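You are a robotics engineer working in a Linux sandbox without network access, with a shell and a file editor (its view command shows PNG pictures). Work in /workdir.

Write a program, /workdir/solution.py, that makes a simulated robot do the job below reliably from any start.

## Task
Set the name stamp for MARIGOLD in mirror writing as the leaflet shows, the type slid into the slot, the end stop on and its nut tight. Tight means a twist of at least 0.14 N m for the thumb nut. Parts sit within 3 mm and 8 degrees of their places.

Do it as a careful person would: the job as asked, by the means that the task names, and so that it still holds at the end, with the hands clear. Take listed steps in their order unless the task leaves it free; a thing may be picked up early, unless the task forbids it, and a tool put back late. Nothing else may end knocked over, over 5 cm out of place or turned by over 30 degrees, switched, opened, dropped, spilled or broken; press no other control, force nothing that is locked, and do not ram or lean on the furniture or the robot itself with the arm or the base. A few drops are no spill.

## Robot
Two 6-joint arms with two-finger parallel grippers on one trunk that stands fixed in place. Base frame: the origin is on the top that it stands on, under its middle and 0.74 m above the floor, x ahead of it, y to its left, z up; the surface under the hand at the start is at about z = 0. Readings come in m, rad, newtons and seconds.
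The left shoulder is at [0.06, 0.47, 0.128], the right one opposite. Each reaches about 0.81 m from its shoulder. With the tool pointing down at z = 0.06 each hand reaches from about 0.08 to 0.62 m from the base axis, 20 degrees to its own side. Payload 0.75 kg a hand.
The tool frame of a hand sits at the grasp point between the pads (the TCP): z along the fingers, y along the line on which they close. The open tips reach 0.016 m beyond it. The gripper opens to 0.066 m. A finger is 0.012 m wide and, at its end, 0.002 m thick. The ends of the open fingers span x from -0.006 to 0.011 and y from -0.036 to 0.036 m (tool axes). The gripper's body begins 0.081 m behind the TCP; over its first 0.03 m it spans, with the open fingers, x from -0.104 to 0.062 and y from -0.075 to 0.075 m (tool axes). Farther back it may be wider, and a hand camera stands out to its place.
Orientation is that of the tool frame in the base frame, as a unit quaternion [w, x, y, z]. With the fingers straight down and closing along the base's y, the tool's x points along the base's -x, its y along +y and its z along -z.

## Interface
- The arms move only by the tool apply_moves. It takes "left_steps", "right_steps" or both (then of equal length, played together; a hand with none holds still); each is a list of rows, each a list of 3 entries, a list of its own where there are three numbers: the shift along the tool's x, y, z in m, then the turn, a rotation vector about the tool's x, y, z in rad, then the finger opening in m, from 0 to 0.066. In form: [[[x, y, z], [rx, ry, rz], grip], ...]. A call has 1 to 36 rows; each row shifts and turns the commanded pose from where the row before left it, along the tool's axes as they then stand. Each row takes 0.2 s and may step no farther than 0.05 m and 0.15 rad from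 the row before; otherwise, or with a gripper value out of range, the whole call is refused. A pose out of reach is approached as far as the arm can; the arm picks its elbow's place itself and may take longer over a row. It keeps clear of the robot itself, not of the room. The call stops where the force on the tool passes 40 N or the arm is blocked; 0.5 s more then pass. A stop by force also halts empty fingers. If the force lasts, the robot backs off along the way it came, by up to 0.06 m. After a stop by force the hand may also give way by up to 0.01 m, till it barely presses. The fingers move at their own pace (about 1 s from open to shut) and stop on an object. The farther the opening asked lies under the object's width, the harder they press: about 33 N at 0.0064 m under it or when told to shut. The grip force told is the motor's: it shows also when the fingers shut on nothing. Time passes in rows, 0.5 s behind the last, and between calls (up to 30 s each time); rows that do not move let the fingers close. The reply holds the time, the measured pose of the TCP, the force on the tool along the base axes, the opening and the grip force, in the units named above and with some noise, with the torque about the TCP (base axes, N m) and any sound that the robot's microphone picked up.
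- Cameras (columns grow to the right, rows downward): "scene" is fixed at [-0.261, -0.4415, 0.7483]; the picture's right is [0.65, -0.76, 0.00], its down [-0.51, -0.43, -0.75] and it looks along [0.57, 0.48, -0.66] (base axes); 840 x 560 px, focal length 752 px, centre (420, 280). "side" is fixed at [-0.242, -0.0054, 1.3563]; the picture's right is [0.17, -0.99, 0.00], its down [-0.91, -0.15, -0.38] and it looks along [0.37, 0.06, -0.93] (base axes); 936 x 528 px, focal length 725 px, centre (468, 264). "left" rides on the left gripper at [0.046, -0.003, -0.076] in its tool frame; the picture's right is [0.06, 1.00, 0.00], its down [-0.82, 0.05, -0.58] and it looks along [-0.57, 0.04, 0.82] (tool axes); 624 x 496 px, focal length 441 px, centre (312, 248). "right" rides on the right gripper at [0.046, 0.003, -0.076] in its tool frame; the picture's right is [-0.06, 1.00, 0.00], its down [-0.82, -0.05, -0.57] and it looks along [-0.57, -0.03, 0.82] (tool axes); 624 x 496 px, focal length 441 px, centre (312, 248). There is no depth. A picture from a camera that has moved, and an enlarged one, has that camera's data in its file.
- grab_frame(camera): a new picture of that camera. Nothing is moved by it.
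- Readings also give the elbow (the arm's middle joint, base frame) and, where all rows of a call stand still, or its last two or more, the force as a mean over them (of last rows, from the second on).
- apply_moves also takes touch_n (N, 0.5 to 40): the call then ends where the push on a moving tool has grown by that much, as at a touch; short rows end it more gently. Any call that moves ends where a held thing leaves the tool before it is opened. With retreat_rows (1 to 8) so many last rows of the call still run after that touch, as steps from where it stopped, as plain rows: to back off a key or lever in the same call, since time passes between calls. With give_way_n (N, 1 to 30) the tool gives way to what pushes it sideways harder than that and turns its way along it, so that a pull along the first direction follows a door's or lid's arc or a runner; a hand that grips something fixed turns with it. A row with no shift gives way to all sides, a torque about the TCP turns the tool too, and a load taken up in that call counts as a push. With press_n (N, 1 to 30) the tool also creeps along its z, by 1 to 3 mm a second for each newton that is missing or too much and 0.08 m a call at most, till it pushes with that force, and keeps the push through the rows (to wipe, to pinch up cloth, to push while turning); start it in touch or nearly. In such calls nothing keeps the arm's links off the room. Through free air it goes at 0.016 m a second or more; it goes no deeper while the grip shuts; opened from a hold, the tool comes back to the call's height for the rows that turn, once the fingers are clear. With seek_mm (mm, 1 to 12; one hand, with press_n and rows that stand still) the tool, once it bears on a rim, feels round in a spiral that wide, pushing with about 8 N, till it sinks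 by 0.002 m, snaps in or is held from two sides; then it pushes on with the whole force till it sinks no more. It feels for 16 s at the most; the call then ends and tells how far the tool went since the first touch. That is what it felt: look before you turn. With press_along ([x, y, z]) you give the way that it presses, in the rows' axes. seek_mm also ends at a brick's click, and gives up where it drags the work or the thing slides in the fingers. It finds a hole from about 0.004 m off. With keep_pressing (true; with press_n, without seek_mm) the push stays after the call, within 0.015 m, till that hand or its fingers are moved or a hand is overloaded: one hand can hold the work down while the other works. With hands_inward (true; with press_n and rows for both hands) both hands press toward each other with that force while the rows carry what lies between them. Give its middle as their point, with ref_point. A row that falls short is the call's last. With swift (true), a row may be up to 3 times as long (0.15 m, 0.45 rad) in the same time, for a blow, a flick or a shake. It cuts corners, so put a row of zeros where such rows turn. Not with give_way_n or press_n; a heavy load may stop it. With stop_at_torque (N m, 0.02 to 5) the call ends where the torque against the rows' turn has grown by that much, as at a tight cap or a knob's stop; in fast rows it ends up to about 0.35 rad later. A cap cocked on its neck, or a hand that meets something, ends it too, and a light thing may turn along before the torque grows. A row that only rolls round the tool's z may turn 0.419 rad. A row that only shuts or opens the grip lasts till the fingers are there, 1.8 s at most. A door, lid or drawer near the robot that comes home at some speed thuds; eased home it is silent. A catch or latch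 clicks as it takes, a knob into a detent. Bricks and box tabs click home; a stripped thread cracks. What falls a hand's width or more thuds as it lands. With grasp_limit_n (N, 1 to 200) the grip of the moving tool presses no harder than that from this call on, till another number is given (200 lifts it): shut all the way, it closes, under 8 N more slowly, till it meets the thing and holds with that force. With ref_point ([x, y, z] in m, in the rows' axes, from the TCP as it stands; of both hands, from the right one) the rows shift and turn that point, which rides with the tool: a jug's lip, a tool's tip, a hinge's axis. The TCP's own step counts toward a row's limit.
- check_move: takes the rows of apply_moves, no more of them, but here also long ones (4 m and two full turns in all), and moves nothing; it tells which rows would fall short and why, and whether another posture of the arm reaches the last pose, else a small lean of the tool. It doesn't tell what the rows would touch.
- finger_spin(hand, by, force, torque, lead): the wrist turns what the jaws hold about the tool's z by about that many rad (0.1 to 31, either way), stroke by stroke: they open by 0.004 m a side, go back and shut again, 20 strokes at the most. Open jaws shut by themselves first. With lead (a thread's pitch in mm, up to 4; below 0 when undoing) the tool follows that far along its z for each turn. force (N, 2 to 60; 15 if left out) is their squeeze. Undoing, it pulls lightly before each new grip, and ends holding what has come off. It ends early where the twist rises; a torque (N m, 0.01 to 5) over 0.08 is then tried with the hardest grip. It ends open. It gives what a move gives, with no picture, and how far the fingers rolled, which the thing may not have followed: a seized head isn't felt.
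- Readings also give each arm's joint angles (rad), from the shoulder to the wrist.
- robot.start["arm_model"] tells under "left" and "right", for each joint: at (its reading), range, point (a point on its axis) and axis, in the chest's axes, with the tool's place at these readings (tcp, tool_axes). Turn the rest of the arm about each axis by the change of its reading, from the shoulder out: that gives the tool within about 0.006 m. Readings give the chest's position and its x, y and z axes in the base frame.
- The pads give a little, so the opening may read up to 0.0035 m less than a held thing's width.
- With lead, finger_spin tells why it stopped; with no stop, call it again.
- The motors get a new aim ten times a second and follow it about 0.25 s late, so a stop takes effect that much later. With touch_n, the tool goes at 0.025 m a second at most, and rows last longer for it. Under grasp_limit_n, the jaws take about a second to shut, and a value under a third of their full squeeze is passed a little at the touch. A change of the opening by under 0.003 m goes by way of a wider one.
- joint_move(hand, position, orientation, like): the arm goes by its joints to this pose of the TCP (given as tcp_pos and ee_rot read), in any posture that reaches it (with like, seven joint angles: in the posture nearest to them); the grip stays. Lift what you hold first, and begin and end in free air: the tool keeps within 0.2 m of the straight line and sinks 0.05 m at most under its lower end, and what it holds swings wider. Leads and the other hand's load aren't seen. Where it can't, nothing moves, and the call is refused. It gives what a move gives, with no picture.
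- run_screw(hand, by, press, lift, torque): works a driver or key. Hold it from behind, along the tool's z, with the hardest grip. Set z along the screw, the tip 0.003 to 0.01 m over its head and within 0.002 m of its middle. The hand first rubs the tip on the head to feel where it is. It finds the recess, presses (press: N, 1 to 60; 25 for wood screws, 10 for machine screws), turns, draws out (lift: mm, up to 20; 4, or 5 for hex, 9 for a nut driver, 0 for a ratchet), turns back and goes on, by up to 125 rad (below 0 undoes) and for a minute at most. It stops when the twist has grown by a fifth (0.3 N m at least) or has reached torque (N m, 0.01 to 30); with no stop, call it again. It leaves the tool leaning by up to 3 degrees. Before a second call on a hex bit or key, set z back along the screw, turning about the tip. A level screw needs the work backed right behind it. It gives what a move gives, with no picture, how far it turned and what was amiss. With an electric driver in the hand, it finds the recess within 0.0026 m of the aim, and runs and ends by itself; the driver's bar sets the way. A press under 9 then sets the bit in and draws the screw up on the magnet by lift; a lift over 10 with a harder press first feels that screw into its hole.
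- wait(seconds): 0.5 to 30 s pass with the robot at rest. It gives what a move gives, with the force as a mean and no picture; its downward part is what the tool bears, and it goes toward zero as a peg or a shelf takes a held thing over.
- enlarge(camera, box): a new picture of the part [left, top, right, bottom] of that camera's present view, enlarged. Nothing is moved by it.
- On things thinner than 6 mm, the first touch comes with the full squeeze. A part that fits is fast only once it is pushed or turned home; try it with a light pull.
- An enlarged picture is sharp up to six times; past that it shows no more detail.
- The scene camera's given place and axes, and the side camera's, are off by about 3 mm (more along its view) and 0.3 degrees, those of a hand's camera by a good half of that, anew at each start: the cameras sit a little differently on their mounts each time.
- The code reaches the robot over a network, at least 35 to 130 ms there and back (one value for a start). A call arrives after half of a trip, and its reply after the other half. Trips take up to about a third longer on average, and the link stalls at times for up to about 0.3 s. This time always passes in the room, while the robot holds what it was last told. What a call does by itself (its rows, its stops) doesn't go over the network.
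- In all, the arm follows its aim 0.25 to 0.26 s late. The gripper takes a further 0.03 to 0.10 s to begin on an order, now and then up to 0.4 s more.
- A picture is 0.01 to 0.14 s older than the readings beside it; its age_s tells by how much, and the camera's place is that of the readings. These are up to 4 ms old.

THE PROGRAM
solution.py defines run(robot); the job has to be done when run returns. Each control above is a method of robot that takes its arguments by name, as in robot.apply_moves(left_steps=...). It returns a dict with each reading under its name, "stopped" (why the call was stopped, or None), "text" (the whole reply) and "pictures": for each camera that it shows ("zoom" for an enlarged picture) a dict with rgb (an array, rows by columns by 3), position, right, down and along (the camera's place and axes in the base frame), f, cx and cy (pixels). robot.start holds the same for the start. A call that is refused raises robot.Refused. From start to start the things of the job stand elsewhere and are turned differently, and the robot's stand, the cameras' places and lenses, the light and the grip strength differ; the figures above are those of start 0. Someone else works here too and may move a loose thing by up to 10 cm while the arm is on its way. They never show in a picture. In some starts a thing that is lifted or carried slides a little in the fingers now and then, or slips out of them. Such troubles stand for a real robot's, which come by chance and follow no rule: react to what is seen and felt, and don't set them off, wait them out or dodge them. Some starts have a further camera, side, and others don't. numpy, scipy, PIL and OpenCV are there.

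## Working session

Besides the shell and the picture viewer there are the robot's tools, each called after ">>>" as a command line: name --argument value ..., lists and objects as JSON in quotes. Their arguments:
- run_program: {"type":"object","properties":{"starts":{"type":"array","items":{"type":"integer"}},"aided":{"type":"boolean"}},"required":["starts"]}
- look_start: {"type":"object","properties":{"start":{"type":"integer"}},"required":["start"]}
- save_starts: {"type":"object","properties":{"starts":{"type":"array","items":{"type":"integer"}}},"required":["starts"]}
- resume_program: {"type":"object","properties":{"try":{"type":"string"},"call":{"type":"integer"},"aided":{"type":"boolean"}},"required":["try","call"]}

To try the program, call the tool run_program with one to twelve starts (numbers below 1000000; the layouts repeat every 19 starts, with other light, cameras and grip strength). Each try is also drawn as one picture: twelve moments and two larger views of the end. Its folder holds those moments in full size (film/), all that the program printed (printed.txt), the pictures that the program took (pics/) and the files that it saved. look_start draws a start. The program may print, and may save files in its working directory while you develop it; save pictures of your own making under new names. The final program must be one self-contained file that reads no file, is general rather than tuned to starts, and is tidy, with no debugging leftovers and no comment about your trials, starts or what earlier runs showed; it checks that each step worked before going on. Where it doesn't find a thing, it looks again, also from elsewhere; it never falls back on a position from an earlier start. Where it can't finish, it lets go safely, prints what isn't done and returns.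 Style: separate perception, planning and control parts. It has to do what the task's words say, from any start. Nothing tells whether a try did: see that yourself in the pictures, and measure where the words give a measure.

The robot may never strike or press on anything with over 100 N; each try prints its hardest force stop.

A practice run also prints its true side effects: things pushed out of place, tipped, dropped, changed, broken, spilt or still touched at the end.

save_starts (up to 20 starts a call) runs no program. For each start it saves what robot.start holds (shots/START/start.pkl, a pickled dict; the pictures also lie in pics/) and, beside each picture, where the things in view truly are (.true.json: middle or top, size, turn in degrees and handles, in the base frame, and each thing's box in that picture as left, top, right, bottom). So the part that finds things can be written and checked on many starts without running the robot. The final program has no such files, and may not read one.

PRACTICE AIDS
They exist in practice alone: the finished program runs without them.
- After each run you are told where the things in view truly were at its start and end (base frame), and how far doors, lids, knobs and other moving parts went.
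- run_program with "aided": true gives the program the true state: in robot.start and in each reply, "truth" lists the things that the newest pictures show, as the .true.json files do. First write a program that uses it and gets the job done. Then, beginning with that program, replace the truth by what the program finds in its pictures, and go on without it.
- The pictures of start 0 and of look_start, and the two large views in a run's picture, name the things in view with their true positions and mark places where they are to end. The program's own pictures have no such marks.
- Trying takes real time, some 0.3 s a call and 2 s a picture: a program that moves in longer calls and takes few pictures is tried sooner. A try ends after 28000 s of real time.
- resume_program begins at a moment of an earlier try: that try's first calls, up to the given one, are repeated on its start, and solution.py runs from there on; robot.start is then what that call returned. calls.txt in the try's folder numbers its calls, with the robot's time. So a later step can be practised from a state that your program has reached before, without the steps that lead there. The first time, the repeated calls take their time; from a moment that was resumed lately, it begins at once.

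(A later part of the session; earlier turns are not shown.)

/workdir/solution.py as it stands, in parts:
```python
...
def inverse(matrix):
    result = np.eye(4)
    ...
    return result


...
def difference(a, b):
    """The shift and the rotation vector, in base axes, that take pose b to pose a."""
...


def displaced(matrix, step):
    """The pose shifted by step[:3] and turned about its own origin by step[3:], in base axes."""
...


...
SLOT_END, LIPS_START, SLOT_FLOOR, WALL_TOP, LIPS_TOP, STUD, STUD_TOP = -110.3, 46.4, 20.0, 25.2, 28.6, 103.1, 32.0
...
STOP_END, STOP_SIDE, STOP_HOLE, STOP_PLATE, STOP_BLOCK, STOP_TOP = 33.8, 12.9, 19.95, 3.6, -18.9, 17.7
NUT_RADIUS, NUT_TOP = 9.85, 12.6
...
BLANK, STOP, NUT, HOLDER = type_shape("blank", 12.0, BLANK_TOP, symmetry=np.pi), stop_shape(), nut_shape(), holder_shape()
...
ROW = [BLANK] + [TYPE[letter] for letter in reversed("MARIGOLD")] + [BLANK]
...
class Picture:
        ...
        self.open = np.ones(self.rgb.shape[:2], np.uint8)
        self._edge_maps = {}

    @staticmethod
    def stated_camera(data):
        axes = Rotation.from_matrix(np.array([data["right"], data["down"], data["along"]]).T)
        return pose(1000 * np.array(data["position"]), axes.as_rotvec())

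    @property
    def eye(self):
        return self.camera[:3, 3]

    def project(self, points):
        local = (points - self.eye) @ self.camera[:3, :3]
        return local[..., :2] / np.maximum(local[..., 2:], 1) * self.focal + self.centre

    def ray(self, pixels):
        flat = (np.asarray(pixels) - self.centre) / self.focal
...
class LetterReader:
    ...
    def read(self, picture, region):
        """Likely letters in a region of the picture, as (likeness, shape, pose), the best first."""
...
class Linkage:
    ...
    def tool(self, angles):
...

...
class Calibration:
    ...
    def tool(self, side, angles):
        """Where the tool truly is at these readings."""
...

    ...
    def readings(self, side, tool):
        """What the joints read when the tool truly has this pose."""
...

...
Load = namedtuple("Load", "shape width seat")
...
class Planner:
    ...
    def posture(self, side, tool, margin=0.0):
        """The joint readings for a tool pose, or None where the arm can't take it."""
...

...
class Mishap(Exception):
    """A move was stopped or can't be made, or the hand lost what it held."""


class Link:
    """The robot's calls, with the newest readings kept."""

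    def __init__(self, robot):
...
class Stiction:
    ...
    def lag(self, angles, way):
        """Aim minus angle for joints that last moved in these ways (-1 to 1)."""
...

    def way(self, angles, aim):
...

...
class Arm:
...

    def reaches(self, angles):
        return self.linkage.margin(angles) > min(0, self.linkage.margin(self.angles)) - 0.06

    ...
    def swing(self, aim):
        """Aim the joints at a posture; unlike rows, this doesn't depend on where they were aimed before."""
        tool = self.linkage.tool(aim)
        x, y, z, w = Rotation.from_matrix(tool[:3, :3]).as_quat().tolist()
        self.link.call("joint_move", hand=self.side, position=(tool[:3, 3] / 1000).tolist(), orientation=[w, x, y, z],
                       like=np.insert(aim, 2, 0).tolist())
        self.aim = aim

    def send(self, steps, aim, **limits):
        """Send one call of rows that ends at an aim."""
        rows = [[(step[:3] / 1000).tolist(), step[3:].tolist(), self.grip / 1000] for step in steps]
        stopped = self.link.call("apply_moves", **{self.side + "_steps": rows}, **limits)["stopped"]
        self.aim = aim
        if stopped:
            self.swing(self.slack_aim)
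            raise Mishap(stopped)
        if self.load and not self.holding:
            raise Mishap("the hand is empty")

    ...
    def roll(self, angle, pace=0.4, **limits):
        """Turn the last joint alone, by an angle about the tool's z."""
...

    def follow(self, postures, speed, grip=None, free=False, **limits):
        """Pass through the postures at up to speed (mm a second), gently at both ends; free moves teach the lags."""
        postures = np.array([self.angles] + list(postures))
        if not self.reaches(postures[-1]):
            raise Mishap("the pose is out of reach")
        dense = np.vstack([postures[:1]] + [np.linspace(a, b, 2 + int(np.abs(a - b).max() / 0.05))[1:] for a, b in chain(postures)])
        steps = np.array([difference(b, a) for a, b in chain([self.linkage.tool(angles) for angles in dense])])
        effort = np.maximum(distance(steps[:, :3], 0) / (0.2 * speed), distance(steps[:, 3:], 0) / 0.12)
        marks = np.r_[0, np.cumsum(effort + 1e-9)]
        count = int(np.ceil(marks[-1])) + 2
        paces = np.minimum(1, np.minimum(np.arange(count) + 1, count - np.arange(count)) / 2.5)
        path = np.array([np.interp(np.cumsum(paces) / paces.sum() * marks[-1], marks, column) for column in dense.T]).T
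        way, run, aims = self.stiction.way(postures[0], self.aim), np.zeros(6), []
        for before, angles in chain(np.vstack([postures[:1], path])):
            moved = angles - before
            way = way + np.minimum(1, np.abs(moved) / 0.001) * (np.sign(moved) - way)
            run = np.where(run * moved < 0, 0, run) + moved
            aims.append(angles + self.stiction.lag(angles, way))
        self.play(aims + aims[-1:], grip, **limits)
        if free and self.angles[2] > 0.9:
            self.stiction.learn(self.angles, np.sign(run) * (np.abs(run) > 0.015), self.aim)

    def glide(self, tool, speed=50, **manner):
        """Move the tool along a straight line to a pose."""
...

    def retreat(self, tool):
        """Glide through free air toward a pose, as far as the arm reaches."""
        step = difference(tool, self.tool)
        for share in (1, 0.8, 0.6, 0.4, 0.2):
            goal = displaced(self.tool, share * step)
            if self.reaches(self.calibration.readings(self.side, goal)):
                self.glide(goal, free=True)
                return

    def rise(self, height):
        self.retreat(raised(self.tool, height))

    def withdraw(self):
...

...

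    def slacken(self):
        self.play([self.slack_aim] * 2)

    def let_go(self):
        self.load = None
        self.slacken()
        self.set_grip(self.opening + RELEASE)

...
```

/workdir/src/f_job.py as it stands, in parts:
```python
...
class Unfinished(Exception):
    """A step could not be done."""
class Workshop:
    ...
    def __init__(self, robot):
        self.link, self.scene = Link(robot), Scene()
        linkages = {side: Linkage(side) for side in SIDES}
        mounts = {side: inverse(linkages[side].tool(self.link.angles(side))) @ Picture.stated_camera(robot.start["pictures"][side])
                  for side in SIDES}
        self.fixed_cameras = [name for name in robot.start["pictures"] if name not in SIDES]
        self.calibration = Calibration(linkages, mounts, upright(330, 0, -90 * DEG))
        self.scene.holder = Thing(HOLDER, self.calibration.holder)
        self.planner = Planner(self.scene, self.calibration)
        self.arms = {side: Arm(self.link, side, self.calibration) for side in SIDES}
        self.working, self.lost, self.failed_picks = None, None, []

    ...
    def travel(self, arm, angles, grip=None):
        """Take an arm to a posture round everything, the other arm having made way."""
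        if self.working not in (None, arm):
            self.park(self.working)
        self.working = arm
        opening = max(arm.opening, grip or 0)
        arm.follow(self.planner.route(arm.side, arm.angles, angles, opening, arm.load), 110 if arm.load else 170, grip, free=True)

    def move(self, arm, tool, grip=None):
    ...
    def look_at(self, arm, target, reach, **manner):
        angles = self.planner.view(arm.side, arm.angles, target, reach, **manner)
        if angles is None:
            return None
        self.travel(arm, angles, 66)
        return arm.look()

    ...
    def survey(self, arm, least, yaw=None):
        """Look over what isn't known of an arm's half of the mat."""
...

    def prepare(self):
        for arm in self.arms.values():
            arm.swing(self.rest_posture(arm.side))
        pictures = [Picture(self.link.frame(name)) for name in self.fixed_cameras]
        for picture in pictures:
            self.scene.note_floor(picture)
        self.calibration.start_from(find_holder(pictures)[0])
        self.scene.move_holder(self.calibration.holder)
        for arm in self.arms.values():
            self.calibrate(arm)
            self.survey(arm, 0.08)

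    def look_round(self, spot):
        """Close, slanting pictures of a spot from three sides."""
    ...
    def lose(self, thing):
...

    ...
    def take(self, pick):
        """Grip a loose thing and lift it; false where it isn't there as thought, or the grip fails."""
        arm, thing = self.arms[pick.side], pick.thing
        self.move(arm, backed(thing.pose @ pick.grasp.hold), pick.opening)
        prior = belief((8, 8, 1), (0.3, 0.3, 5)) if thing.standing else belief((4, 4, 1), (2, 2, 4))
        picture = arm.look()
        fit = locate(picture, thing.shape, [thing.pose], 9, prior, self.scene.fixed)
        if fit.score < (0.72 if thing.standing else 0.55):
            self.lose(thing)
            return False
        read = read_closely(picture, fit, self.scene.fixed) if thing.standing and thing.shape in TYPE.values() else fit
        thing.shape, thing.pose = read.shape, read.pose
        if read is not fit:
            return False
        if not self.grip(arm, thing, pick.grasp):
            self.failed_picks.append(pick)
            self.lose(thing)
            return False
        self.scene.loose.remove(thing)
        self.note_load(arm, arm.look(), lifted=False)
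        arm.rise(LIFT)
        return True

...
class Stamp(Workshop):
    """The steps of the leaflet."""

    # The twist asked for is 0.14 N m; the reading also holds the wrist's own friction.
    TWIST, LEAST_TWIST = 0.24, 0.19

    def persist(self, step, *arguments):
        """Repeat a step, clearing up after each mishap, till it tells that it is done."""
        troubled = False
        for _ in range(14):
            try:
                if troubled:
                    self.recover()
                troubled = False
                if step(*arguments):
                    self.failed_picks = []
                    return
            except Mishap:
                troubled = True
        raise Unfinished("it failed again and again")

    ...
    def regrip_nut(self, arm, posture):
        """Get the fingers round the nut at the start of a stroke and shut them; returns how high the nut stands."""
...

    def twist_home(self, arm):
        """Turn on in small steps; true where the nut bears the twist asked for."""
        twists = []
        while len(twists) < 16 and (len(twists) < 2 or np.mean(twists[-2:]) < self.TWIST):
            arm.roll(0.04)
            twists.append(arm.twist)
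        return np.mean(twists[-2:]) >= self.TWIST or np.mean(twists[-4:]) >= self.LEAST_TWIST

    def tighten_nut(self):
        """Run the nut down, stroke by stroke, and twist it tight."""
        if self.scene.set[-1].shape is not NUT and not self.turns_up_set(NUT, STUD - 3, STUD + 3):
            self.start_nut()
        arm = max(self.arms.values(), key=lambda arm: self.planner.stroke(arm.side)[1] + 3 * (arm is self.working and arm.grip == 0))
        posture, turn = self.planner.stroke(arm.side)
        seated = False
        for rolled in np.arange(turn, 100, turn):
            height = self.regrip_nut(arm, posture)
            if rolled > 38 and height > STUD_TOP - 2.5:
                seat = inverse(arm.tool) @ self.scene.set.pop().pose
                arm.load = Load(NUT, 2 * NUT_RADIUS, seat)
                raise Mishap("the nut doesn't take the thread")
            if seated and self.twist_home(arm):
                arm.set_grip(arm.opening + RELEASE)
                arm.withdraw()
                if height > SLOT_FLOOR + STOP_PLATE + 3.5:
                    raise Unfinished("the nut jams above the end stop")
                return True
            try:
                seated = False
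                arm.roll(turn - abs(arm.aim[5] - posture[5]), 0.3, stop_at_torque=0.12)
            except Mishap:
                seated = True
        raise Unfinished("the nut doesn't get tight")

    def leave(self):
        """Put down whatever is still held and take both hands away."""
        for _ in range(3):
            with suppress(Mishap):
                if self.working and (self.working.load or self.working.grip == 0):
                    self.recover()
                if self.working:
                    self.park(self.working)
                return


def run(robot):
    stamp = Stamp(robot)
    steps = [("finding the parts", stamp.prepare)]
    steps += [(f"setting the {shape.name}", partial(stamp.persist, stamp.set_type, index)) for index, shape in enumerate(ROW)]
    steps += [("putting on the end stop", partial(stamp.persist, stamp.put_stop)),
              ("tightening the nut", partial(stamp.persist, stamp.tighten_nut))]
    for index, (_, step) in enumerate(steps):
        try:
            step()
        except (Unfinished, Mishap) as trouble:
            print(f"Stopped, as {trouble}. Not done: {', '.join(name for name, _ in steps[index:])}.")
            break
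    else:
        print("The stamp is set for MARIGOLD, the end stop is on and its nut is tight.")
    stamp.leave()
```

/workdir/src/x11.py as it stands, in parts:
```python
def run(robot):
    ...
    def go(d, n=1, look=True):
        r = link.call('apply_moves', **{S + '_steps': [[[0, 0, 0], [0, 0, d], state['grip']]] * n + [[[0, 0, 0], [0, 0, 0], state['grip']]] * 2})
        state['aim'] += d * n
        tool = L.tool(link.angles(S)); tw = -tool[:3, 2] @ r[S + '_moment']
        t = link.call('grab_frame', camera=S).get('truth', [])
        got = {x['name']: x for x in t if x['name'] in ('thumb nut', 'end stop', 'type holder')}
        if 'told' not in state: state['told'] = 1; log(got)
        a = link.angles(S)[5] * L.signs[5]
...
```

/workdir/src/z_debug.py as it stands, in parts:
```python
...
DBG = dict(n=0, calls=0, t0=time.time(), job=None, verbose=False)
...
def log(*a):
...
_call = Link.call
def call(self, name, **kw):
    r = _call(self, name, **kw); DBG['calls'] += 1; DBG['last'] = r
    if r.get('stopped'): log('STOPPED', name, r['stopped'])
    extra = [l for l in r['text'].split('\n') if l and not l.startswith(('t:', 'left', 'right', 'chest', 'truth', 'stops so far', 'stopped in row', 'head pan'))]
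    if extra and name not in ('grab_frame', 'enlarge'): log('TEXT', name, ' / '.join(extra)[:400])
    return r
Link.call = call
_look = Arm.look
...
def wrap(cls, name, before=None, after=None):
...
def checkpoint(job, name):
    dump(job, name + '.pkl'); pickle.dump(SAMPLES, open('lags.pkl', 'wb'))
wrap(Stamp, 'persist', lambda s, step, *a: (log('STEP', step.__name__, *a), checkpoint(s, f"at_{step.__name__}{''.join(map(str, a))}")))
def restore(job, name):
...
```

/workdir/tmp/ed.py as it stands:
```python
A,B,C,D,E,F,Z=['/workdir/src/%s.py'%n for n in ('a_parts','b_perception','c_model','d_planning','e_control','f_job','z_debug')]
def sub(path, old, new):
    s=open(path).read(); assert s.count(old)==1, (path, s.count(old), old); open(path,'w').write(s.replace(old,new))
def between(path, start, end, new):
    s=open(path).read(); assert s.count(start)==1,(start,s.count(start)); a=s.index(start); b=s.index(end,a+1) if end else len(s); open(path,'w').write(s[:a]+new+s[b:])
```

>>> resume_program --try "020_start101" --call 511 --aided true

```text
start 101: the program ran to its end; ended at 982 s after 106 calls; force stops 0; side effects: none; picture: runs/023_start101/film.png
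truly, at the start (base frame, m): blank spacer middle [0.405, 0.356, 0.011], turned 45.0 degrees; letter d type middle [0.431, -0.145, 0.013], turned -113.0 degrees; letter l type middle [0.232, 0.201, 0.013], turned 153.0 degrees; letter o type middle [0.251, -0.118, 0.013], turned 88.0 degrees; letter g type middle [0.168, -0.067, 0.013], turned -35.0 degrees; letter i type middle [0.171, 0.051, 0.013], turned 33.0 degrees; letter r type middle [0.263, 0.285, 0.013], turned -74.0 degrees; letter a type middle [0.287, -0.256, 0.013], turned -55.0 degrees; letter m type middle [0.228, 0.039, 0.013], turned 12.0 degrees; blank spacer middle [0.432, -0.076, 0.011], turned 96.0 degrees; end stop middle [0.21, 0.118, 0.01], turned -108.0 degrees; thumb nut middle [0.274, 0.223, 0.007], turned -48.0 degrees; type holder middle [0.335, 0.02, 0.021], turned -90.0 degrees; letter n type middle [0.39, -0.24, 0.013], turned -94.0 degrees; pattern card middle [0.573, -0.151, 0.076], turned -96.0 degrees; letter e type middle [0.39, 0.28, 0.013], turned -87.0 degrees
truly, at the end (base frame, m): blank spacer middle [0.335, 0.124, 0.031], turned -90.0 degrees; letter d type middle [0.335, 0.109, 0.033], turned -90.0 degrees; letter l type middle [0.334, 0.094, 0.033], turned -90.0 degrees; letter o type middle [0.335, 0.077, 0.033], turned 90.0 degrees; letter g type middle [0.335, 0.059, 0.033], turned -90.0 degrees; letter i type middle [0.335, 0.045, 0.033], turned 90.0 degrees; letter r type middle [0.335, 0.031, 0.033], turned -90.0 degrees; letter a type middle [0.335, 0.014, 0.033], turned -90.0 degrees; letter m type middle [0.335, -0.005, 0.033], turned -90.0 degrees; blank spacer middle [0.335, -0.022, 0.031], turned 90.0 degrees; end stop middle [0.335, -0.063, 0.029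], turned -91.0 degrees; thumb nut middle [0.335, -0.083, 0.032], turned 148.0 degrees; type holder middle [0.335, 0.02, 0.021], turned -90.0 degrees; letter n type middle [0.39, -0.24, 0.013], turned -94.0 degrees; pattern card middle [0.573, -0.151, 0.076], turned -96.0 degrees; letter e type middle [0.39, 0.28, 0.013], turned -87.0 degrees
```

```bash
cd /workdir && cut -c1-700 runs/023_start101/log.txt | sed "s/'end stop'/S/; s/'thumb nut'/N/; s/'type holder'/H/"
```

```text
[2] {S: {'name': 'end stop', 'centre': [0.334, -0.063, 0.03], 'size': [0.068, 0.026, 0.019], 'yaw': -90.0, 'tilt': 0, 'foot_top_z': [0.02, 0.039]}, N: {'name': 'thumb nut', 'centre': [0.335, -0.083, 0.032], 'size': [0.02, 0.02, 0.014], 'yaw': 159.0, 'tilt': 0, 'foot_top_z': [0.025, 0.038]}, H: {'name': 'type holder', 'centre': [0.335, 0.02, 0.021], 'size': [0.236, 0.044, 0.022], 'yaw': -90.0, 'tilt': 0, 'foot_top_z': [0.01, 0.032]}}
[2] d 0.00 at -2.854 lag 0 twist -0.00 op 18.9 F [0.2 0.5 0. ] {S: [-90.0], N: [159.0], H: [-90.0]} 
[4] d 0.04 at -2.833 lag 19 twist 0.24 op 18.9 F [0.8 2.1 0.7] {S: [-90.0], N: [158.0], H: [-90.0]} 
[6] d 0.04 at -2.794 lag 20 twist 0.20 op 18.9 F [-0.8  1.8 -0.2] {S: [-91.0], N: [157.0], H: [-90.0]} 
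[8] d 0.04 at -2.754 lag 20 twist 0.19 op 18.9 F [1.8 2.7 0.3] {S: [-91.0], N: [156.0], H: [-90.0]} 
[10] d 0.04 at -2.710 lag 16 twist 0.18 op 18.9 F [ 0.8  2.1 -0.2] {S: [-91.0], N: [156.0], H: [-90.0]} 
[12] d 0.04 at -2.670 lag 16 twist 0.18 op 18.8 F [2.1 2.  0. ] {S: [-91.0], N: [156.0], H: [-90.0]} 
[14] d 0.04 at -2.632 lag 18 twist 0.13 op 18.8 F [ 1.7  1.7 -0.4] {S: [-91.0], N: [156.0], H: [-90.0]} 
[16] d 0.04 at -2.587 lag 13 twist 0.11 op 18.6 F [0.9 1.7 0.2] {S: [-91.0], N: [156.0], H: [-90.0]} 
[18] d 0.04 at -2.536 lag 2 twist 0.08 op 18.6 F [-0.9 -2.4 -0.4] {S: [-91.0], N: [155.0], H: [-90.0]} 
[20] d 0.04 at -2.510 lag 16 twist 0.16 op 18.5 F [ 2.2  1.7 -0.3] {S: [-91.0], N: [155.0], H: [-90.0]} 
[22] d 0.04 at -2.478 lag 24 twist 0.22 op 18.5 F [2.2 1.3 0.6] {S: [-91.0], N: [155.0], H: [-90.0]} 
[24] d 0.04 at -2.443 lag 29 twist 0.25 op 18.5 F [1.6 1.1 0.2] {S: [-91.0], N: [154.0], H: [-90.0]} 
[26] d 0.04 at -2.403 lag 29 twist 0.27 op 18.6 F [ 2.1  1.2 -0.1] {S: [-91.0], N: [153.0], H: [-90.0]} 
[28] d 0.04 at -2.363 lag 29 twist 0.25 op 18.6 F [4.6 5.  0.8] {S: [-91.0], N: [152.0], H: [-90.0]} 
[30] d 0.04 at -2.327 lag 33 twist 0.34 op 18.6 F [4.6 5.  0.8] {S: [-91.0], N: [151.0], H: [-90.0]} 
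[32] d 0.04 at -2.292 lag 38 twist 0.36 op 18.6 F [ 0.6 -1.3  0.6] {S: [-91.0], N: [149.0], H: [-90.0]} 
[34] d 0.04 at -2.251 lag 37 twist 0.32 op 18.6 F [-0.3 -1.4  0.1] {S: [-91.0], N: [149.0], H: [-90.0]} 
[36] d 0.04 at -2.206 lag 32 twist 0.34 op 18.7 F [ 0.5 -1.2 -0.5] {S: [-91.0], N: [148.0], H: [-90.0]} 
[38] d 0.04 at -2.168 lag 34 twist 0.33 op 18.8 F [ 0.5 -1.9 -0.3] {S: [-91.0], N: [148.0], H: [-90.0]} 
[40] d 0.04 at -2.128 lag 34 twist 0.28 op 18.8 F [ 0.2 -1.6 -0.6] {S: [-91.0], N: [148.0], H: [-90.0]} 
[42] d 0.04 at -2.072 lag 18 twist 0.10 op 18.8 F [ 0.7 -1.1  0.1] {S: [-91.0], N: [147.0], H: [-90.0]} 
[44] d 0.04 at -2.028 lag 14 twist 0.10 op 18.6 F [2.2 0.4 0.3] {S: [-91.0], N: [147.0], H: [-90.0]} 
[46] d 0.04 at -1.991 lag 17 twist 0.11 op 18.5 F [-1.  -3.   0.7] {S: [-91.0], N: [147.0], H: [-90.0]} 
[48] d 0.04 at -1.950 lag 16 twist 0.09 op 18.4 F [-1.7 -4.   0. ] {S: [-91.0], N: [147.0], H: [-90.0]} 
[50] d 0.04 at -1.918 lag 24 twist 0.17 op 18.4 F [ 0.5 -0.2  0.5] {S: [-91.0], N: [147.0], H: [-90.0]} 
[52] d 0.04 at -1.880 lag 26 twist 0.20 op 18.4 F [ 0.6 -0.7  0.2] {S: [-91.0], N: [147.0], H: [-90.0]} 
[54] d 0.04 at -1.840 lag 26 twist 0.22 op 18.4 F [ 0.4 -1.1 -0.8] {S: [-91.0], N: [147.0], H: [-90.0]} 
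[56] d 0.04 at -1.791 lag 17 twist 0.16 op 18.5 F [-0.2 -1.  -0.5] {S: [-91.0], N: [147.0], H: [-90.0]} 
[58] d 0.04 at -1.754 lag 20 twist 0.21 op 18.5 F [5.3 4.8 0.3] {S: [-91.0], N: [147.0], H: [-90.0]} 
[60] d 0.04 at -1.693 lag -1 twist -0.04 op 18.0 F [ 4.7  5.7 -0.5] {S: [-91.0], N: [147.0], H: [-90.0]} 
[62] d 0.04 at -1.665 lag 11 twist 0.12 op 17.8 F [1.6 1.2 0. ] {S: [-91.0], N: [147.0], H: [-90.0]} 
[64] d -0.04 at -1.676 lag -18 twist -0.10 op 17.8 F [2.5 2.1 0.2] {S: [-91.0], N: [147.0], H: [-90.0]} 
[66] d -0.04 at -1.712 lag -22 twist -0.14 op 17.8 F [-1.6 -2.8 -0.3] {S: [-91.0], N: [147.0], H: [-90.0]} 
[68] d -0.04 at -1.745 lag -29 twist -0.17 op 17.9 F [ 0.6 -1.8  0. ] {S: [-91.0], N: [147.0], H: [-90.0]} 
[70] d -0.04 at -1.805 lag -9 twist -0.10 op 17.4 F [ 3.4  1.3 -0.2] {S: [-91.0], N: [147.0], H: [-90.0]} 
[72] d -0.04 at -1.820 lag -34 twist -0.22 op 17.3 F [4.6 3.1 0.4] {S: [-91.0], N: [147.0], H: [-90.0]} 
[74] d -0.04 at -1.887 lag -7 twist -0.09 op 16.6 F [4.3 3.4 0.4] {S: [-91.0], N: [147.0], H: [-90.0]} 
[76] d -0.04 at -1.922 lag -12 twist -0.08 op 16.3 F [ 5.9  6.  -0.1] {S: [-91.0], N: [147.0], H: [-90.0]} 
[78] d -0.04 at -1.958 lag -16 twist -0.11 op 15.9 F [ 6.4  3.3 -0.4] {S: [-91.0], N: [147.0], H: [-90.0]} 
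[80] d -0.04 at -1.997 lag -17 twist -0.08 op 15.7 F [ 1.  -0.7 -0.3] {S: [-91.0], N: [148.0], H: [-90.0]} 
[82] d -0.04 at -2.042 lag -12 twist -0.07 op 14.4 F [ 4.9  3.1 -0.3] {S: [-91.0], N: [148.0], H: [-90.0]} 
[83] STOPPED apply_moves stopped in row 3 (right hand): the held thing left the tool; the commanded pose is now the measured one
[84] d -0.04 at -2.087 lag -7 twist 0.03 op 0.0 F [-0.1 -0.4 -0.6] {S: [-91.0], N: [148.0], H: [-90.0]} stopped in row 3 (right hand): the held thing left the tool; the commanded pose is now the measured one
[86] d -0.04 at -2.119 lag -15 twist -0.07 op 0.0 F [-3.2 -4.3 -0.3] {S: [-91.0], N: [148.0], H: [-90.0]} 
[88] d -0.04 at -2.157 lag -17 twist -0.05 op 0.0 F [0.9 1.7 0.9] {S: [-91.0], N: [148.0], H: [-90.0]} 
[90] d -0.04 at -2.201 lag -13 twist -0.05 op 0.0 F [-3.9 -5.2 -1.5] {S: [-91.0], N: [148.0], H: [-90.0]} 
[92] d -0.04 at -2.243 lag -11 twist 0.04 op 0.0 F [-1.3 -0.1 -0.1] {S: [-91.0], N: [148.0], H: [-90.0]} 
[94] d -0.04 at -2.279 lag -15 twist -0.03 op 0.0 F [-1.8 -2.8 -0.5] {S: [-91.0], N: [148.0], H: [-90.0]} 
[96] d -0.04 at -2.321 lag -13 twist -0.01 op 0.0 F [1.1 1.6 0.8] {S: [-91.0], N: [148.0], H: [-90.0]} 
[98] d -0.04 at -2.356 lag -18 twist -0.07 op 0.0 F [-1.6 -3.6  0. ] {S: [-91.0], N: [148.0], H: [-90.0]} 
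[100] d -0.04 at -2.405 lag -9 twist -0.01 op 0.0 F [-1.2 -1.4  0.3] {S: [-91.0], N: [148.0], H: [-90.0]} 
[102] d -0.04 at -2.436 lag -18 twist -0.04 op 0.0 F [-0.6 -1.6 -0.8] {S: [-91.0], N: [148.0], H: [-90.0]} 
[104] d -0.04 at -2.477 lag -17 twist -0.00 op 0.0 F [-1.1 -1.   0.4] {S: [-91.0], N: [148.0], H: [-90.0]} 
[106] d -0.04 at -2.519 lag -15 twist -0.06 op 0.0 F [-1.3 -1.3  0.3] {S: [-91.0], N: [148.0], H: [-90.0]} 
```

```bash
cd /workdir && grep -h "roll 0.04" runs/0{17,18,20}_*/log.txt | awk '{print int($NF)}' | sort -n | uniq -c | tr '\n' ';'; cat > tmp/e6.py <<'E'
from ed import *
sub(E,'''    """A move was stopped or can't be made, or the hand lost what it held."""
''','''    """A move was stopped or can't be made, or the hand lost what it held."""


class OutOfReach(Mishap):
    """The arm can't go all the way."""
''')
sub(E,'''        self.link.call("joint_move", hand=self.side, position=(tool[:3, 3] / 1000).tolist(), orientation=[w, x, y, z],
                       like=np.insert(aim, 2, 0).tolist())
        self.aim = aim
''','''        reply = self.link.call("joint_move", hand=self.side, position=(tool[:3, 3] / 1000).tolist(), orientation=[w, x, y, z],
                               like=np.insert(aim, 2, 0).tolist())
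        self.aim = self.angles if reply["stopped"] else aim

    def relax(self):
        """Aim the arm afresh where it stands, so that it pushes on nothing and errors of the rows don't add up."""
        with suppress(Mishap):
            self.swing(self.angles + self.stiction.lag(self.angles, 0))
''')
between(E,'''        stopped = self.link.call("apply_moves"''','''        if self.load and not self.holding''','''        reply = self.link.call("apply_moves", **{self.side + "_steps": rows}, **limits)
        if reply["stopped"] or "out of reach" in reply["text"]:
            self.aim = self.angles
            self.relax()
            raise Mishap(reply["stopped"]) if reply["stopped"] else OutOfReach("a row fell short")
        self.aim = aim
''')
between(E,'''    @property
    def slack_aim''','''    def reaches''','')
between(E,'''    def slacken(self)''','''    def let_go''','')
sub(E,"        self.slacken()\n","        self.relax()\n")
sub(E,'raise Mishap("the pose is out of reach")','raise OutOfReach("the pose is out of reach")')
between(E,'''        step = difference(tool, self.tool)
        for share in (1, 0.8''','''    def rise''','''        step = difference(tool, self.tool)
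        goals = [displaced(self.tool, share * step) for share in (1, 0.8, 0.6, 0.4, 0.2)]
        goals = [goal for goal in goals if self.reaches(self.calibration.readings(self.side, goal))]
        if goals:
            with suppress(OutOfReach):
                self.glide(goals[0], free=True)

''')
sub(F,'''        opening = max(arm.opening, grip or 0)
''','''        opening = max(arm.opening, grip or 0)
        arm.relax()
''')
sub(F,'''        self.travel(arm, angles, 66)
''','''        with suppress(OutOfReach):
            self.travel(arm, angles, 66)
''')
s=open(F).read().replace('failed_picks','tried_picks'); open(F,'w').write(s)
sub(F,'''            self.tried_picks.append(pick)
            self.lose(thing)''','''            self.lose(thing)''')
sub(F,'''        arm, thing = self.arms[pick.side], pick.thing
''','''        arm, thing = self.arms[pick.side], pick.thing
        self.tried_picks.append(pick)
''')
sub(F,'''            self.survey(arm, 0.08)
''','''            self.survey(arm, 0.08)
        return True
''')
between(F,'''    # The twist asked for is''','''    def persist''','''    # The twist asked for is 0.14 N m; the reading also holds the wrist's own friction.
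    TWIST, LEAST_TWIST = 0.24, 0.21

''')
between(F,'''    def twist_home''','''    def tighten_nut''','''    def twist_home(self, arm):
        """Turn on in small steps; returns the most twist that the nut bore over two of them before the fingers slipped."""
        twists, borne = [0.0], 0.0
        while len(twists) < 16 and borne < self.TWIST:
            arm.roll(0.04)
            twists.append(arm.twist)
            borne = max(borne, np.mean(twists[-2:]))
        return borne

''')
between(F,'''        seated = False
        for rolled in''','''    def leave(self)''','''        seated, twists = False, []
        for rolled in np.arange(turn, 100, turn):
            height = self.regrip_nut(arm, posture)
            if rolled > 38 and height > STUD_TOP - 2.5:
                seat = inverse(arm.tool) @ self.scene.set.pop().pose
                arm.load = Load(NUT, 2 * NUT_RADIUS, seat)
                raise Mishap("the nut doesn't take the thread")
            if seated:
                twists.append(self.twist_home(arm))
                if max(twists) >= (self.TWIST if len(twists) < 4 else self.LEAST_TWIST):
                    break
            try:
                seated = False
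                arm.roll(turn - abs(arm.aim[5] - posture[5]), 0.3, stop_at_torque=0.12)
            except Mishap:
                seated = True
        else:
            raise Unfinished("the nut doesn't get tight")
        arm.let_go()
        arm.withdraw()
        if height > SLOT_FLOOR + STOP_PLATE + 3.5:
            raise Unfinished("the nut jams above the end stop")
        return True

''')
between(F,'''    steps = [("finding the parts"''','''        except (Unfinished''','''    steps = [("finding the parts", stamp.prepare)]
    steps += [(f"setting the {shape.name}", partial(stamp.set_type, index)) for index, shape in enumerate(ROW)]
    steps += [("putting on the end stop", stamp.put_stop), ("tightening the nut", stamp.tighten_nut)]
    for index, (_, step) in enumerate(steps):
        try:
            stamp.persist(step)
''')
sub(F,"def persist(self, step, *arguments):","def persist(self, step):")
sub(F,"if step(*arguments):","if step():")
sub(F,"except (Unfinished, Mishap) as trouble","except Unfinished as trouble")
sub(Z,"""wrap(Stamp, 'persist', lambda s, step, *a: (log('STEP', step.__name__, *a), checkpoint(s, f"at_{step.__name__}{''.join(map(str, a))}")))""",
"""def _nm(step): return step.func.__name__ + str(step.args[0]) if isinstance(step, partial) else step.__name__
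wrap(Stamp, 'persist', lambda s, step: (log('STEP', _nm(step)), checkpoint(s, 'at_' + _nm(step))))""")
sub(Z,"""    if extra and name not in""","""    for l in r['text'].split('\\n'):
        if l.startswith(('left hand', 'right hand')): log('SHORT', name, l[:200], [sys._getframe(k).f_code.co_name for k in range(1, 9) if sys._getframe(k).f_code.co_name != 'g'])
    if extra and name not in""")
sub(Z,"    r = _call(self, name, **kw); DBG['calls'] += 1; DBG['last'] = r","""    try: r = _call(self, name, **kw)
    except Mishap as e: log('REFUSED', name, e); raise
    DBG['calls'] += 1; DBG['last'] = r""")
E
cd tmp && python3 e6.py && cd .. && ./build.sh src/z_debug.py && grep -n "slack" solution.py; sed -n '/def tighten_nut/,$p' src/f_job.py
```

```text
      8 22;     21 23;     23 24;     25 25;     14 26;     10 27;      1 28;      8 29;      5 30;     11 31;     55 32;     67 33;    def tighten_nut(self):
        """Run the nut down, stroke by stroke, and twist it tight."""
        if self.scene.set[-1].shape is not NUT and not self.turns_up_set(NUT, STUD - 3, STUD + 3):
            self.start_nut()
        arm = max(self.arms.values(), key=lambda arm: self.planner.stroke(arm.side)[1] + 3 * (arm is self.working and arm.grip == 0))
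        posture, turn = self.planner.stroke(arm.side)
        seated, twists = False, []
        for rolled in np.arange(turn, 100, turn):
            height = self.regrip_nut(arm, posture)
            if rolled > 38 and height > STUD_TOP - 2.5:
                seat = inverse(arm.tool) @ self.scene.set.pop().pose
                arm.load = Load(NUT, 2 * NUT_RADIUS, seat)
                raise Mishap("the nut doesn't take the thread")
            if seated:
                twists.append(self.twist_home(arm))
                if max(twists) >= (self.TWIST if len(twists) < 4 else self.LEAST_TWIST):
                    break
            try:
                seated = False
                arm.roll(turn - abs(arm.aim[5] - posture[5]), 0.3, stop_at_torque=0.12)
            except Mishap:
                seated = True
        else:
            raise Unfinished("the nut doesn't get tight")
        arm.let_go()
        arm.withdraw()
        if height > SLOT_FLOOR + STOP_PLATE + 3.5:
            raise Unfinished("the nut jams above the end stop")
        return True

    def leave(self):
        """Put down whatever is still held and take both hands away."""
        for _ in range(3):
            with suppress(Mishap):
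                if self.working and (self.working.load or self.working.grip == 0):
                    self.recover()
                if self.working:
                    self.park(self.working)
                return


def run(robot):
    stamp = Stamp(robot)
    steps = [("finding the parts", stamp.prepare)]
    steps += [(f"setting the {shape.name}", partial(stamp.set_type, index)) for index, shape in enumerate(ROW)]
    steps += [("putting on the end stop", stamp.put_stop), ("tightening the nut", stamp.tighten_nut)]
    for index, (_, step) in enumerate(steps):
        try:
            stamp.persist(step)
        except Unfinished as trouble:
            print(f"Stopped, as {trouble}. Not done: {', '.join(name for name, _ in steps[index:])}.")
            break
    else:
        print("The stamp is set for MARIGOLD, the end stop is on and its nut is tight.")
    stamp.leave()
```

```bash
cd /workdir; wc -l src/*.py solution.py; ls runs | tail -5; cat build.sh
```

```text
   242 src/a_parts.py
   602 src/b_perception.py
   150 src/c_model.py
   243 src/d_planning.py
   251 src/e_control.py
   515 src/f_job.py
     1 src/x0.py
    52 src/x1.py
    20 src/x10.py
    15 src/x11.py
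     8 src/x2.py
    18 src/x3.py
    25 src/x4.py
    32 src/x5.py
    11 src/x6.py
    24 src/x7.py
    21 src/x8.py
    19 src/x9.py
   136 src/z_debug.py
  2139 solution.py
  4524 total
020_start108
020_start109
021_start108
022_start108
023_start101
#!/bin/bash
cd /workdir; cat src/[a-f]_*.py "$@" > solution.py; python3 -m py_compile solution.py
```

```bash
cd /workdir; cat src/e_control.py
```

```text
# ======================================================================================
# Control
# ======================================================================================

JOINT_READINGS = [0, 1, 3, 4, 5, 6]


class Mishap(Exception):
    """A move was stopped or can't be made, or the hand lost what it held."""


class OutOfReach(Mishap):
    """The arm can't go all the way."""


class Link:
    """The robot's calls, with the newest readings kept."""

    def __init__(self, robot):
        self.robot, self.readings = robot, dict(robot.start)

    def call(self, name, **arguments):
        try:
            reply = getattr(self.robot, name)(**arguments)
        except self.robot.Refused as refusal:
            raise Mishap(str(refusal)) from refusal
        self.readings.update({key: value for key, value in reply.items() if key.startswith(SIDES)})
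        return reply

    def angles(self, side):
        return np.array(self.readings[side + "_joint angles"])[JOINT_READINGS]

    def frame(self, camera):
        return self.call("grab_frame", camera=camera)["pictures"][camera]


class Stiction:
    """How far each joint rests behind its aim: a sag under its load, and friction against its last move."""

    TYPICAL = np.array([[0, 0, 2.6, 0], [-1, -2.5, 2, 1.7], [0, -1.8, 7, 0], [0, -8, 2, 3], [0, 0, 3.5, 0], [0, 0, 3, 0]]) / 1000
    SPREAD = np.array([[1, 0, 1, 0], [2, 0.5, 2, 0.3], [2, 0.5, 1.5, 0], [1, 3, 1, 1], [1, 3, 1, 1], [1, 0, 1, 0]]) / 1000
    NOISE = 0.005

    def __init__(self, linkage):
        self.linkage, self.values = linkage, self.TYPICAL.copy()
        self.covariance = np.array([np.diag(row ** 2) for row in self.SPREAD])

    def terms(self, angles, way):
        weight = self.linkage.weight(angles)
        return np.c_[np.ones(6), weight, way * np.ones(6), way * np.abs(weight)]

    def lag(self, angles, way):
        """Aim minus angle for joints that last moved in these ways (-1 to 1)."""
        return (self.terms(angles, way) * self.values).sum(1)

    def way(self, angles, aim):
        middle = self.lag(angles, 0)
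        return np.clip((aim - angles - middle) / np.maximum(self.lag(angles, 1) - middle, 0.001), -1, 1)

    def learn(self, angles, way, aim):
        surprise = np.clip(aim - angles - self.lag(angles, way), -0.015, 0.015)
        for joint, terms in enumerate(self.terms(angles, way)):
            if way[joint]:
                spread = self.covariance[joint] @ terms
                gain = spread / (terms @ spread + self.NOISE ** 2)
                self.values[joint] += gain * surprise[joint]
                self.covariance[joint] -= np.outer(gain, spread)


class Arm:
    """Moves one arm. Its joints stick, so each is aimed past its goal by the lag that it shows."""

    EASE = np.array([0.004, 0.004, 0.005, 0.012, 0.012, 0.012])

    def __init__(self, link, side, calibration):
        self.link, self.side, self.calibration = link, side, calibration
        self.linkage = calibration.linkages[side]
        self.stiction = Stiction(self.linkage)
        self.aim, self.grip, self.load = self.angles, min(self.opening, 66.0), None

    @property
    def angles(self):
        return self.link.angles(self.side)

    @property
    def tool(self):
        return self.calibration.tool(self.side, self.angles)

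    @property
    def opening(self):
        return 1000 * self.link.readings[self.side + "_opening"]

    @property
    def holding(self):
        return self.load is not None and self.opening > self.load.width - 4.5

    @property
    def twist(self):
        """How hard the hand twists what it holds about the tool's z (N m)."""
        return -self.tool[:3, 2] @ self.link.readings[self.side + "_moment"]

    def reaches(self, angles):
        return self.linkage.margin(angles) > min(0, self.linkage.margin(self.angles)) - 0.06

    def look(self):
        data = self.link.frame(self.side)
        tool = self.tool
        picture = Picture(data, tool @ self.calibration.mount(self.side))
        for corners in finger_corners(self.opening):
            picture.paint(picture.open, transform(tool, corners), 0, 7)
        return picture

    def swing(self, aim):
        """Aim the joints at a posture; unlike rows, this doesn't depend on where they were aimed before."""
        tool = self.linkage.tool(aim)
        x, y, z, w = Rotation.from_matrix(tool[:3, :3]).as_quat().tolist()
        reply = self.link.call("joint_move", hand=self.side, position=(tool[:3, 3] / 1000).tolist(), orientation=[w, x, y, z],
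                               like=np.insert(aim, 2, 0).tolist())
        self.aim = self.angles if reply["stopped"] else aim

    def relax(self):
        """Aim the arm afresh where it stands, so that it pushes on nothing and errors of the rows don't add up."""
        with suppress(Mishap):
            self.swing(self.angles + self.stiction.lag(self.angles, 0))

    def send(self, steps, aim, **limits):
        """Send one call of rows that ends at an aim."""
        rows = [[(step[:3] / 1000).tolist(), step[3:].tolist(), self.grip / 1000] for step in steps]
        reply = self.link.call("apply_moves", **{self.side + "_steps": rows}, **limits)
        if reply["stopped"] or "out of reach" in reply["text"]:
            self.aim = self.angles
            self.relax()
            raise Mishap(reply["stopped"]) if reply["stopped"] else OutOfReach("a row fell short")
        self.aim = aim
        if self.load and not self.holding:
            raise Mishap("the hand is empty")

    def play(self, aims, grip=None, **limits):
        """Send a row, or as many as it takes, for each of the aims."""
        self.grip = self.grip if grip is None else float(np.clip(grip, 0, 66))
        steps, ends = [], []
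        for start, end in chain([self.aim] + list(aims)):
            count = 1
            while True:
                tools = [self.linkage.tool(aim) for aim in np.linspace(start, end, count + 1)]
                parts = np.array([difference(inverse(a) @ b, np.eye(4)) for a, b in chain(tools)])
                if distance(parts[:, :3], 0).max() < 49 and distance(parts[:, 3:], 0).max() < 0.148:
                    break
                count += 1
            steps.extend(parts)
            ends.extend(np.linspace(start, end, count + 1)[1:])
        for first in range(0, len(steps), 36):
            self.send(steps[first:first + 36], ends[first:first + 36][-1], **limits)

    def roll(self, angle, pace=0.4, **limits):
        """Turn the last joint alone, by an angle about the tool's z."""
        count = int(abs(angle) / pace) + 1
        steps = [np.r_[np.zeros(5), angle / count]] * count + [np.zeros(6)]
        self.send(steps, self.aim + np.r_[np.zeros(5), angle * self.linkage.signs[5]], **limits)

    def follow(self, postures, speed, grip=None, free=False, **limits):
        """Pass through the postures at up to speed (mm a second), gently at both ends; free moves teach the lags."""
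        postures = np.array([self.angles] + list(postures))
        if not self.reaches(postures[-1]):
            raise OutOfReach("the pose is out of reach")
        dense = np.vstack([postures[:1]] + [np.linspace(a, b, 2 + int(np.abs(a - b).max() / 0.05))[1:] for a, b in chain(postures)])
        steps = np.array([difference(b, a) for a, b in chain([self.linkage.tool(angles) for angles in dense])])
        effort = np.maximum(distance(steps[:, :3], 0) / (0.2 * speed), distance(steps[:, 3:], 0) / 0.12)
        marks = np.r_[0, np.cumsum(effort + 1e-9)]
        count = int(np.ceil(marks[-1])) + 2
        paces = np.minimum(1, np.minimum(np.arange(count) + 1, count - np.arange(count)) / 2.5)
        path = np.array([np.interp(np.cumsum(paces) / paces.sum() * marks[-1], marks, column) for column in dense.T]).T
        way, run, aims = self.stiction.way(postures[0], self.aim), np.zeros(6), []
        for before, angles in chain(np.vstack([postures[:1], path])):
            moved = angles - before
            way = way + np.minimum(1, np.abs(moved) / 0.001) * (np.sign(moved) - way)
            run = np.where(run * moved < 0, 0, run) + moved
            aims.append(angles + self.stiction.lag(angles, way))
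        self.play(aims + aims[-1:], grip, **limits)
        if free and self.angles[2] > 0.9:
            self.stiction.learn(self.angles, np.sign(run) * (np.abs(run) > 0.015), self.aim)

    def glide(self, tool, speed=50, **manner):
        """Move the tool along a straight line to a pose."""
        start = self.tool
        step = difference(tool, start)
        shares = np.linspace(0, 1, 2 + int(np.linalg.norm(step[:3]) / 10))[1:]
        postures = [self.calibration.readings(self.side, displaced(start, share * step)) for share in shares]
        self.follow(np.unwrap([self.angles] + postures, axis=0)[1:], speed, **manner)

    def retreat(self, tool):
        """Glide through free air toward a pose, as far as the arm reaches."""
        step = difference(tool, self.tool)
        goals = [displaced(self.tool, share * step) for share in (1, 0.8, 0.6, 0.4, 0.2)]
        goals = [goal for goal in goals if self.reaches(self.calibration.readings(self.side, goal))]
        if goals:
            with suppress(OutOfReach):
                self.glide(goals[0], free=True)

    def rise(self, height):
        self.retreat(raised(self.tool, height))

    def withdraw(self):
        self.retreat(backed(self.tool))

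    def nudge(self, error, point, scale):
        """One small correction of a point that rides with the tool; shoulder and elbow jerk, so they are spared."""
        angles = self.angles
        jacobian = scale @ self.linkage.jacobian(angles + self.calibration.bias(self.side, angles), point)
        for joints in ((1, 0, 0, 1, 1, 1), (1, 1, 1, 1, 1, 1)):
            usable = jacobian * joints
            change = np.linalg.solve(usable.T @ usable + np.diag(0.25 / self.EASE ** 2), usable.T @ error)
            if np.abs(error - usable @ change).max() < 0.9:
                break
        way = np.sign(change)
        aim = way * np.maximum(way * (self.aim + 0.7 * change), way * (angles + change + self.stiction.lag(angles, 0.6 * way)))
        low, high = (angles + self.stiction.lag(angles, sign) + sign * (0.008 + np.abs(change)) for sign in (-1, 1))
        self.play([np.where(np.abs(change) < 0.0008, self.aim, np.clip(aim, low, high))] * 2)

    def settle(self, goal, seat, shifts, degrees, tries=8):
        """Bring the frame that sits so on the tool to the goal, within tolerances along and about the goal's axes.

        Returns the number of corrections made.
        """
        scale = np.kron(np.eye(2), goal[:3, :3].T) / np.r_[shifts, np.multiply(degrees, DEG)][:, None]
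        for attempt in range(tries):
            error = scale @ difference(goal, self.tool @ seat)
            if np.abs(error).max() <= 1:
                return attempt
            self.nudge(error, (self.tool @ seat)[:3, 3], scale)
        return tries

    def set_grip(self, grip):
        self.play([self.aim], grip)

    def shut_on(self, shape, place, grasp):
        """Shut the fingers on a thing, which centres it between them; where its width isn't felt, they open again."""
        planned, opening = inverse(grasp.hold), self.grip
        seat = displaced(planned, difference(inverse(self.tool) @ place, planned) * (1, 0, 1, 0, 1, 0))
        self.set_grip(0)
        if -3 < self.opening - grasp.width < 1.2:
            self.load = Load(shape, grasp.width, seat)
        else:
            self.set_grip(opening)
        return self.load is not None

    def let_go(self):
        self.load = None
        self.relax()
        self.set_grip(self.opening + RELEASE)
```

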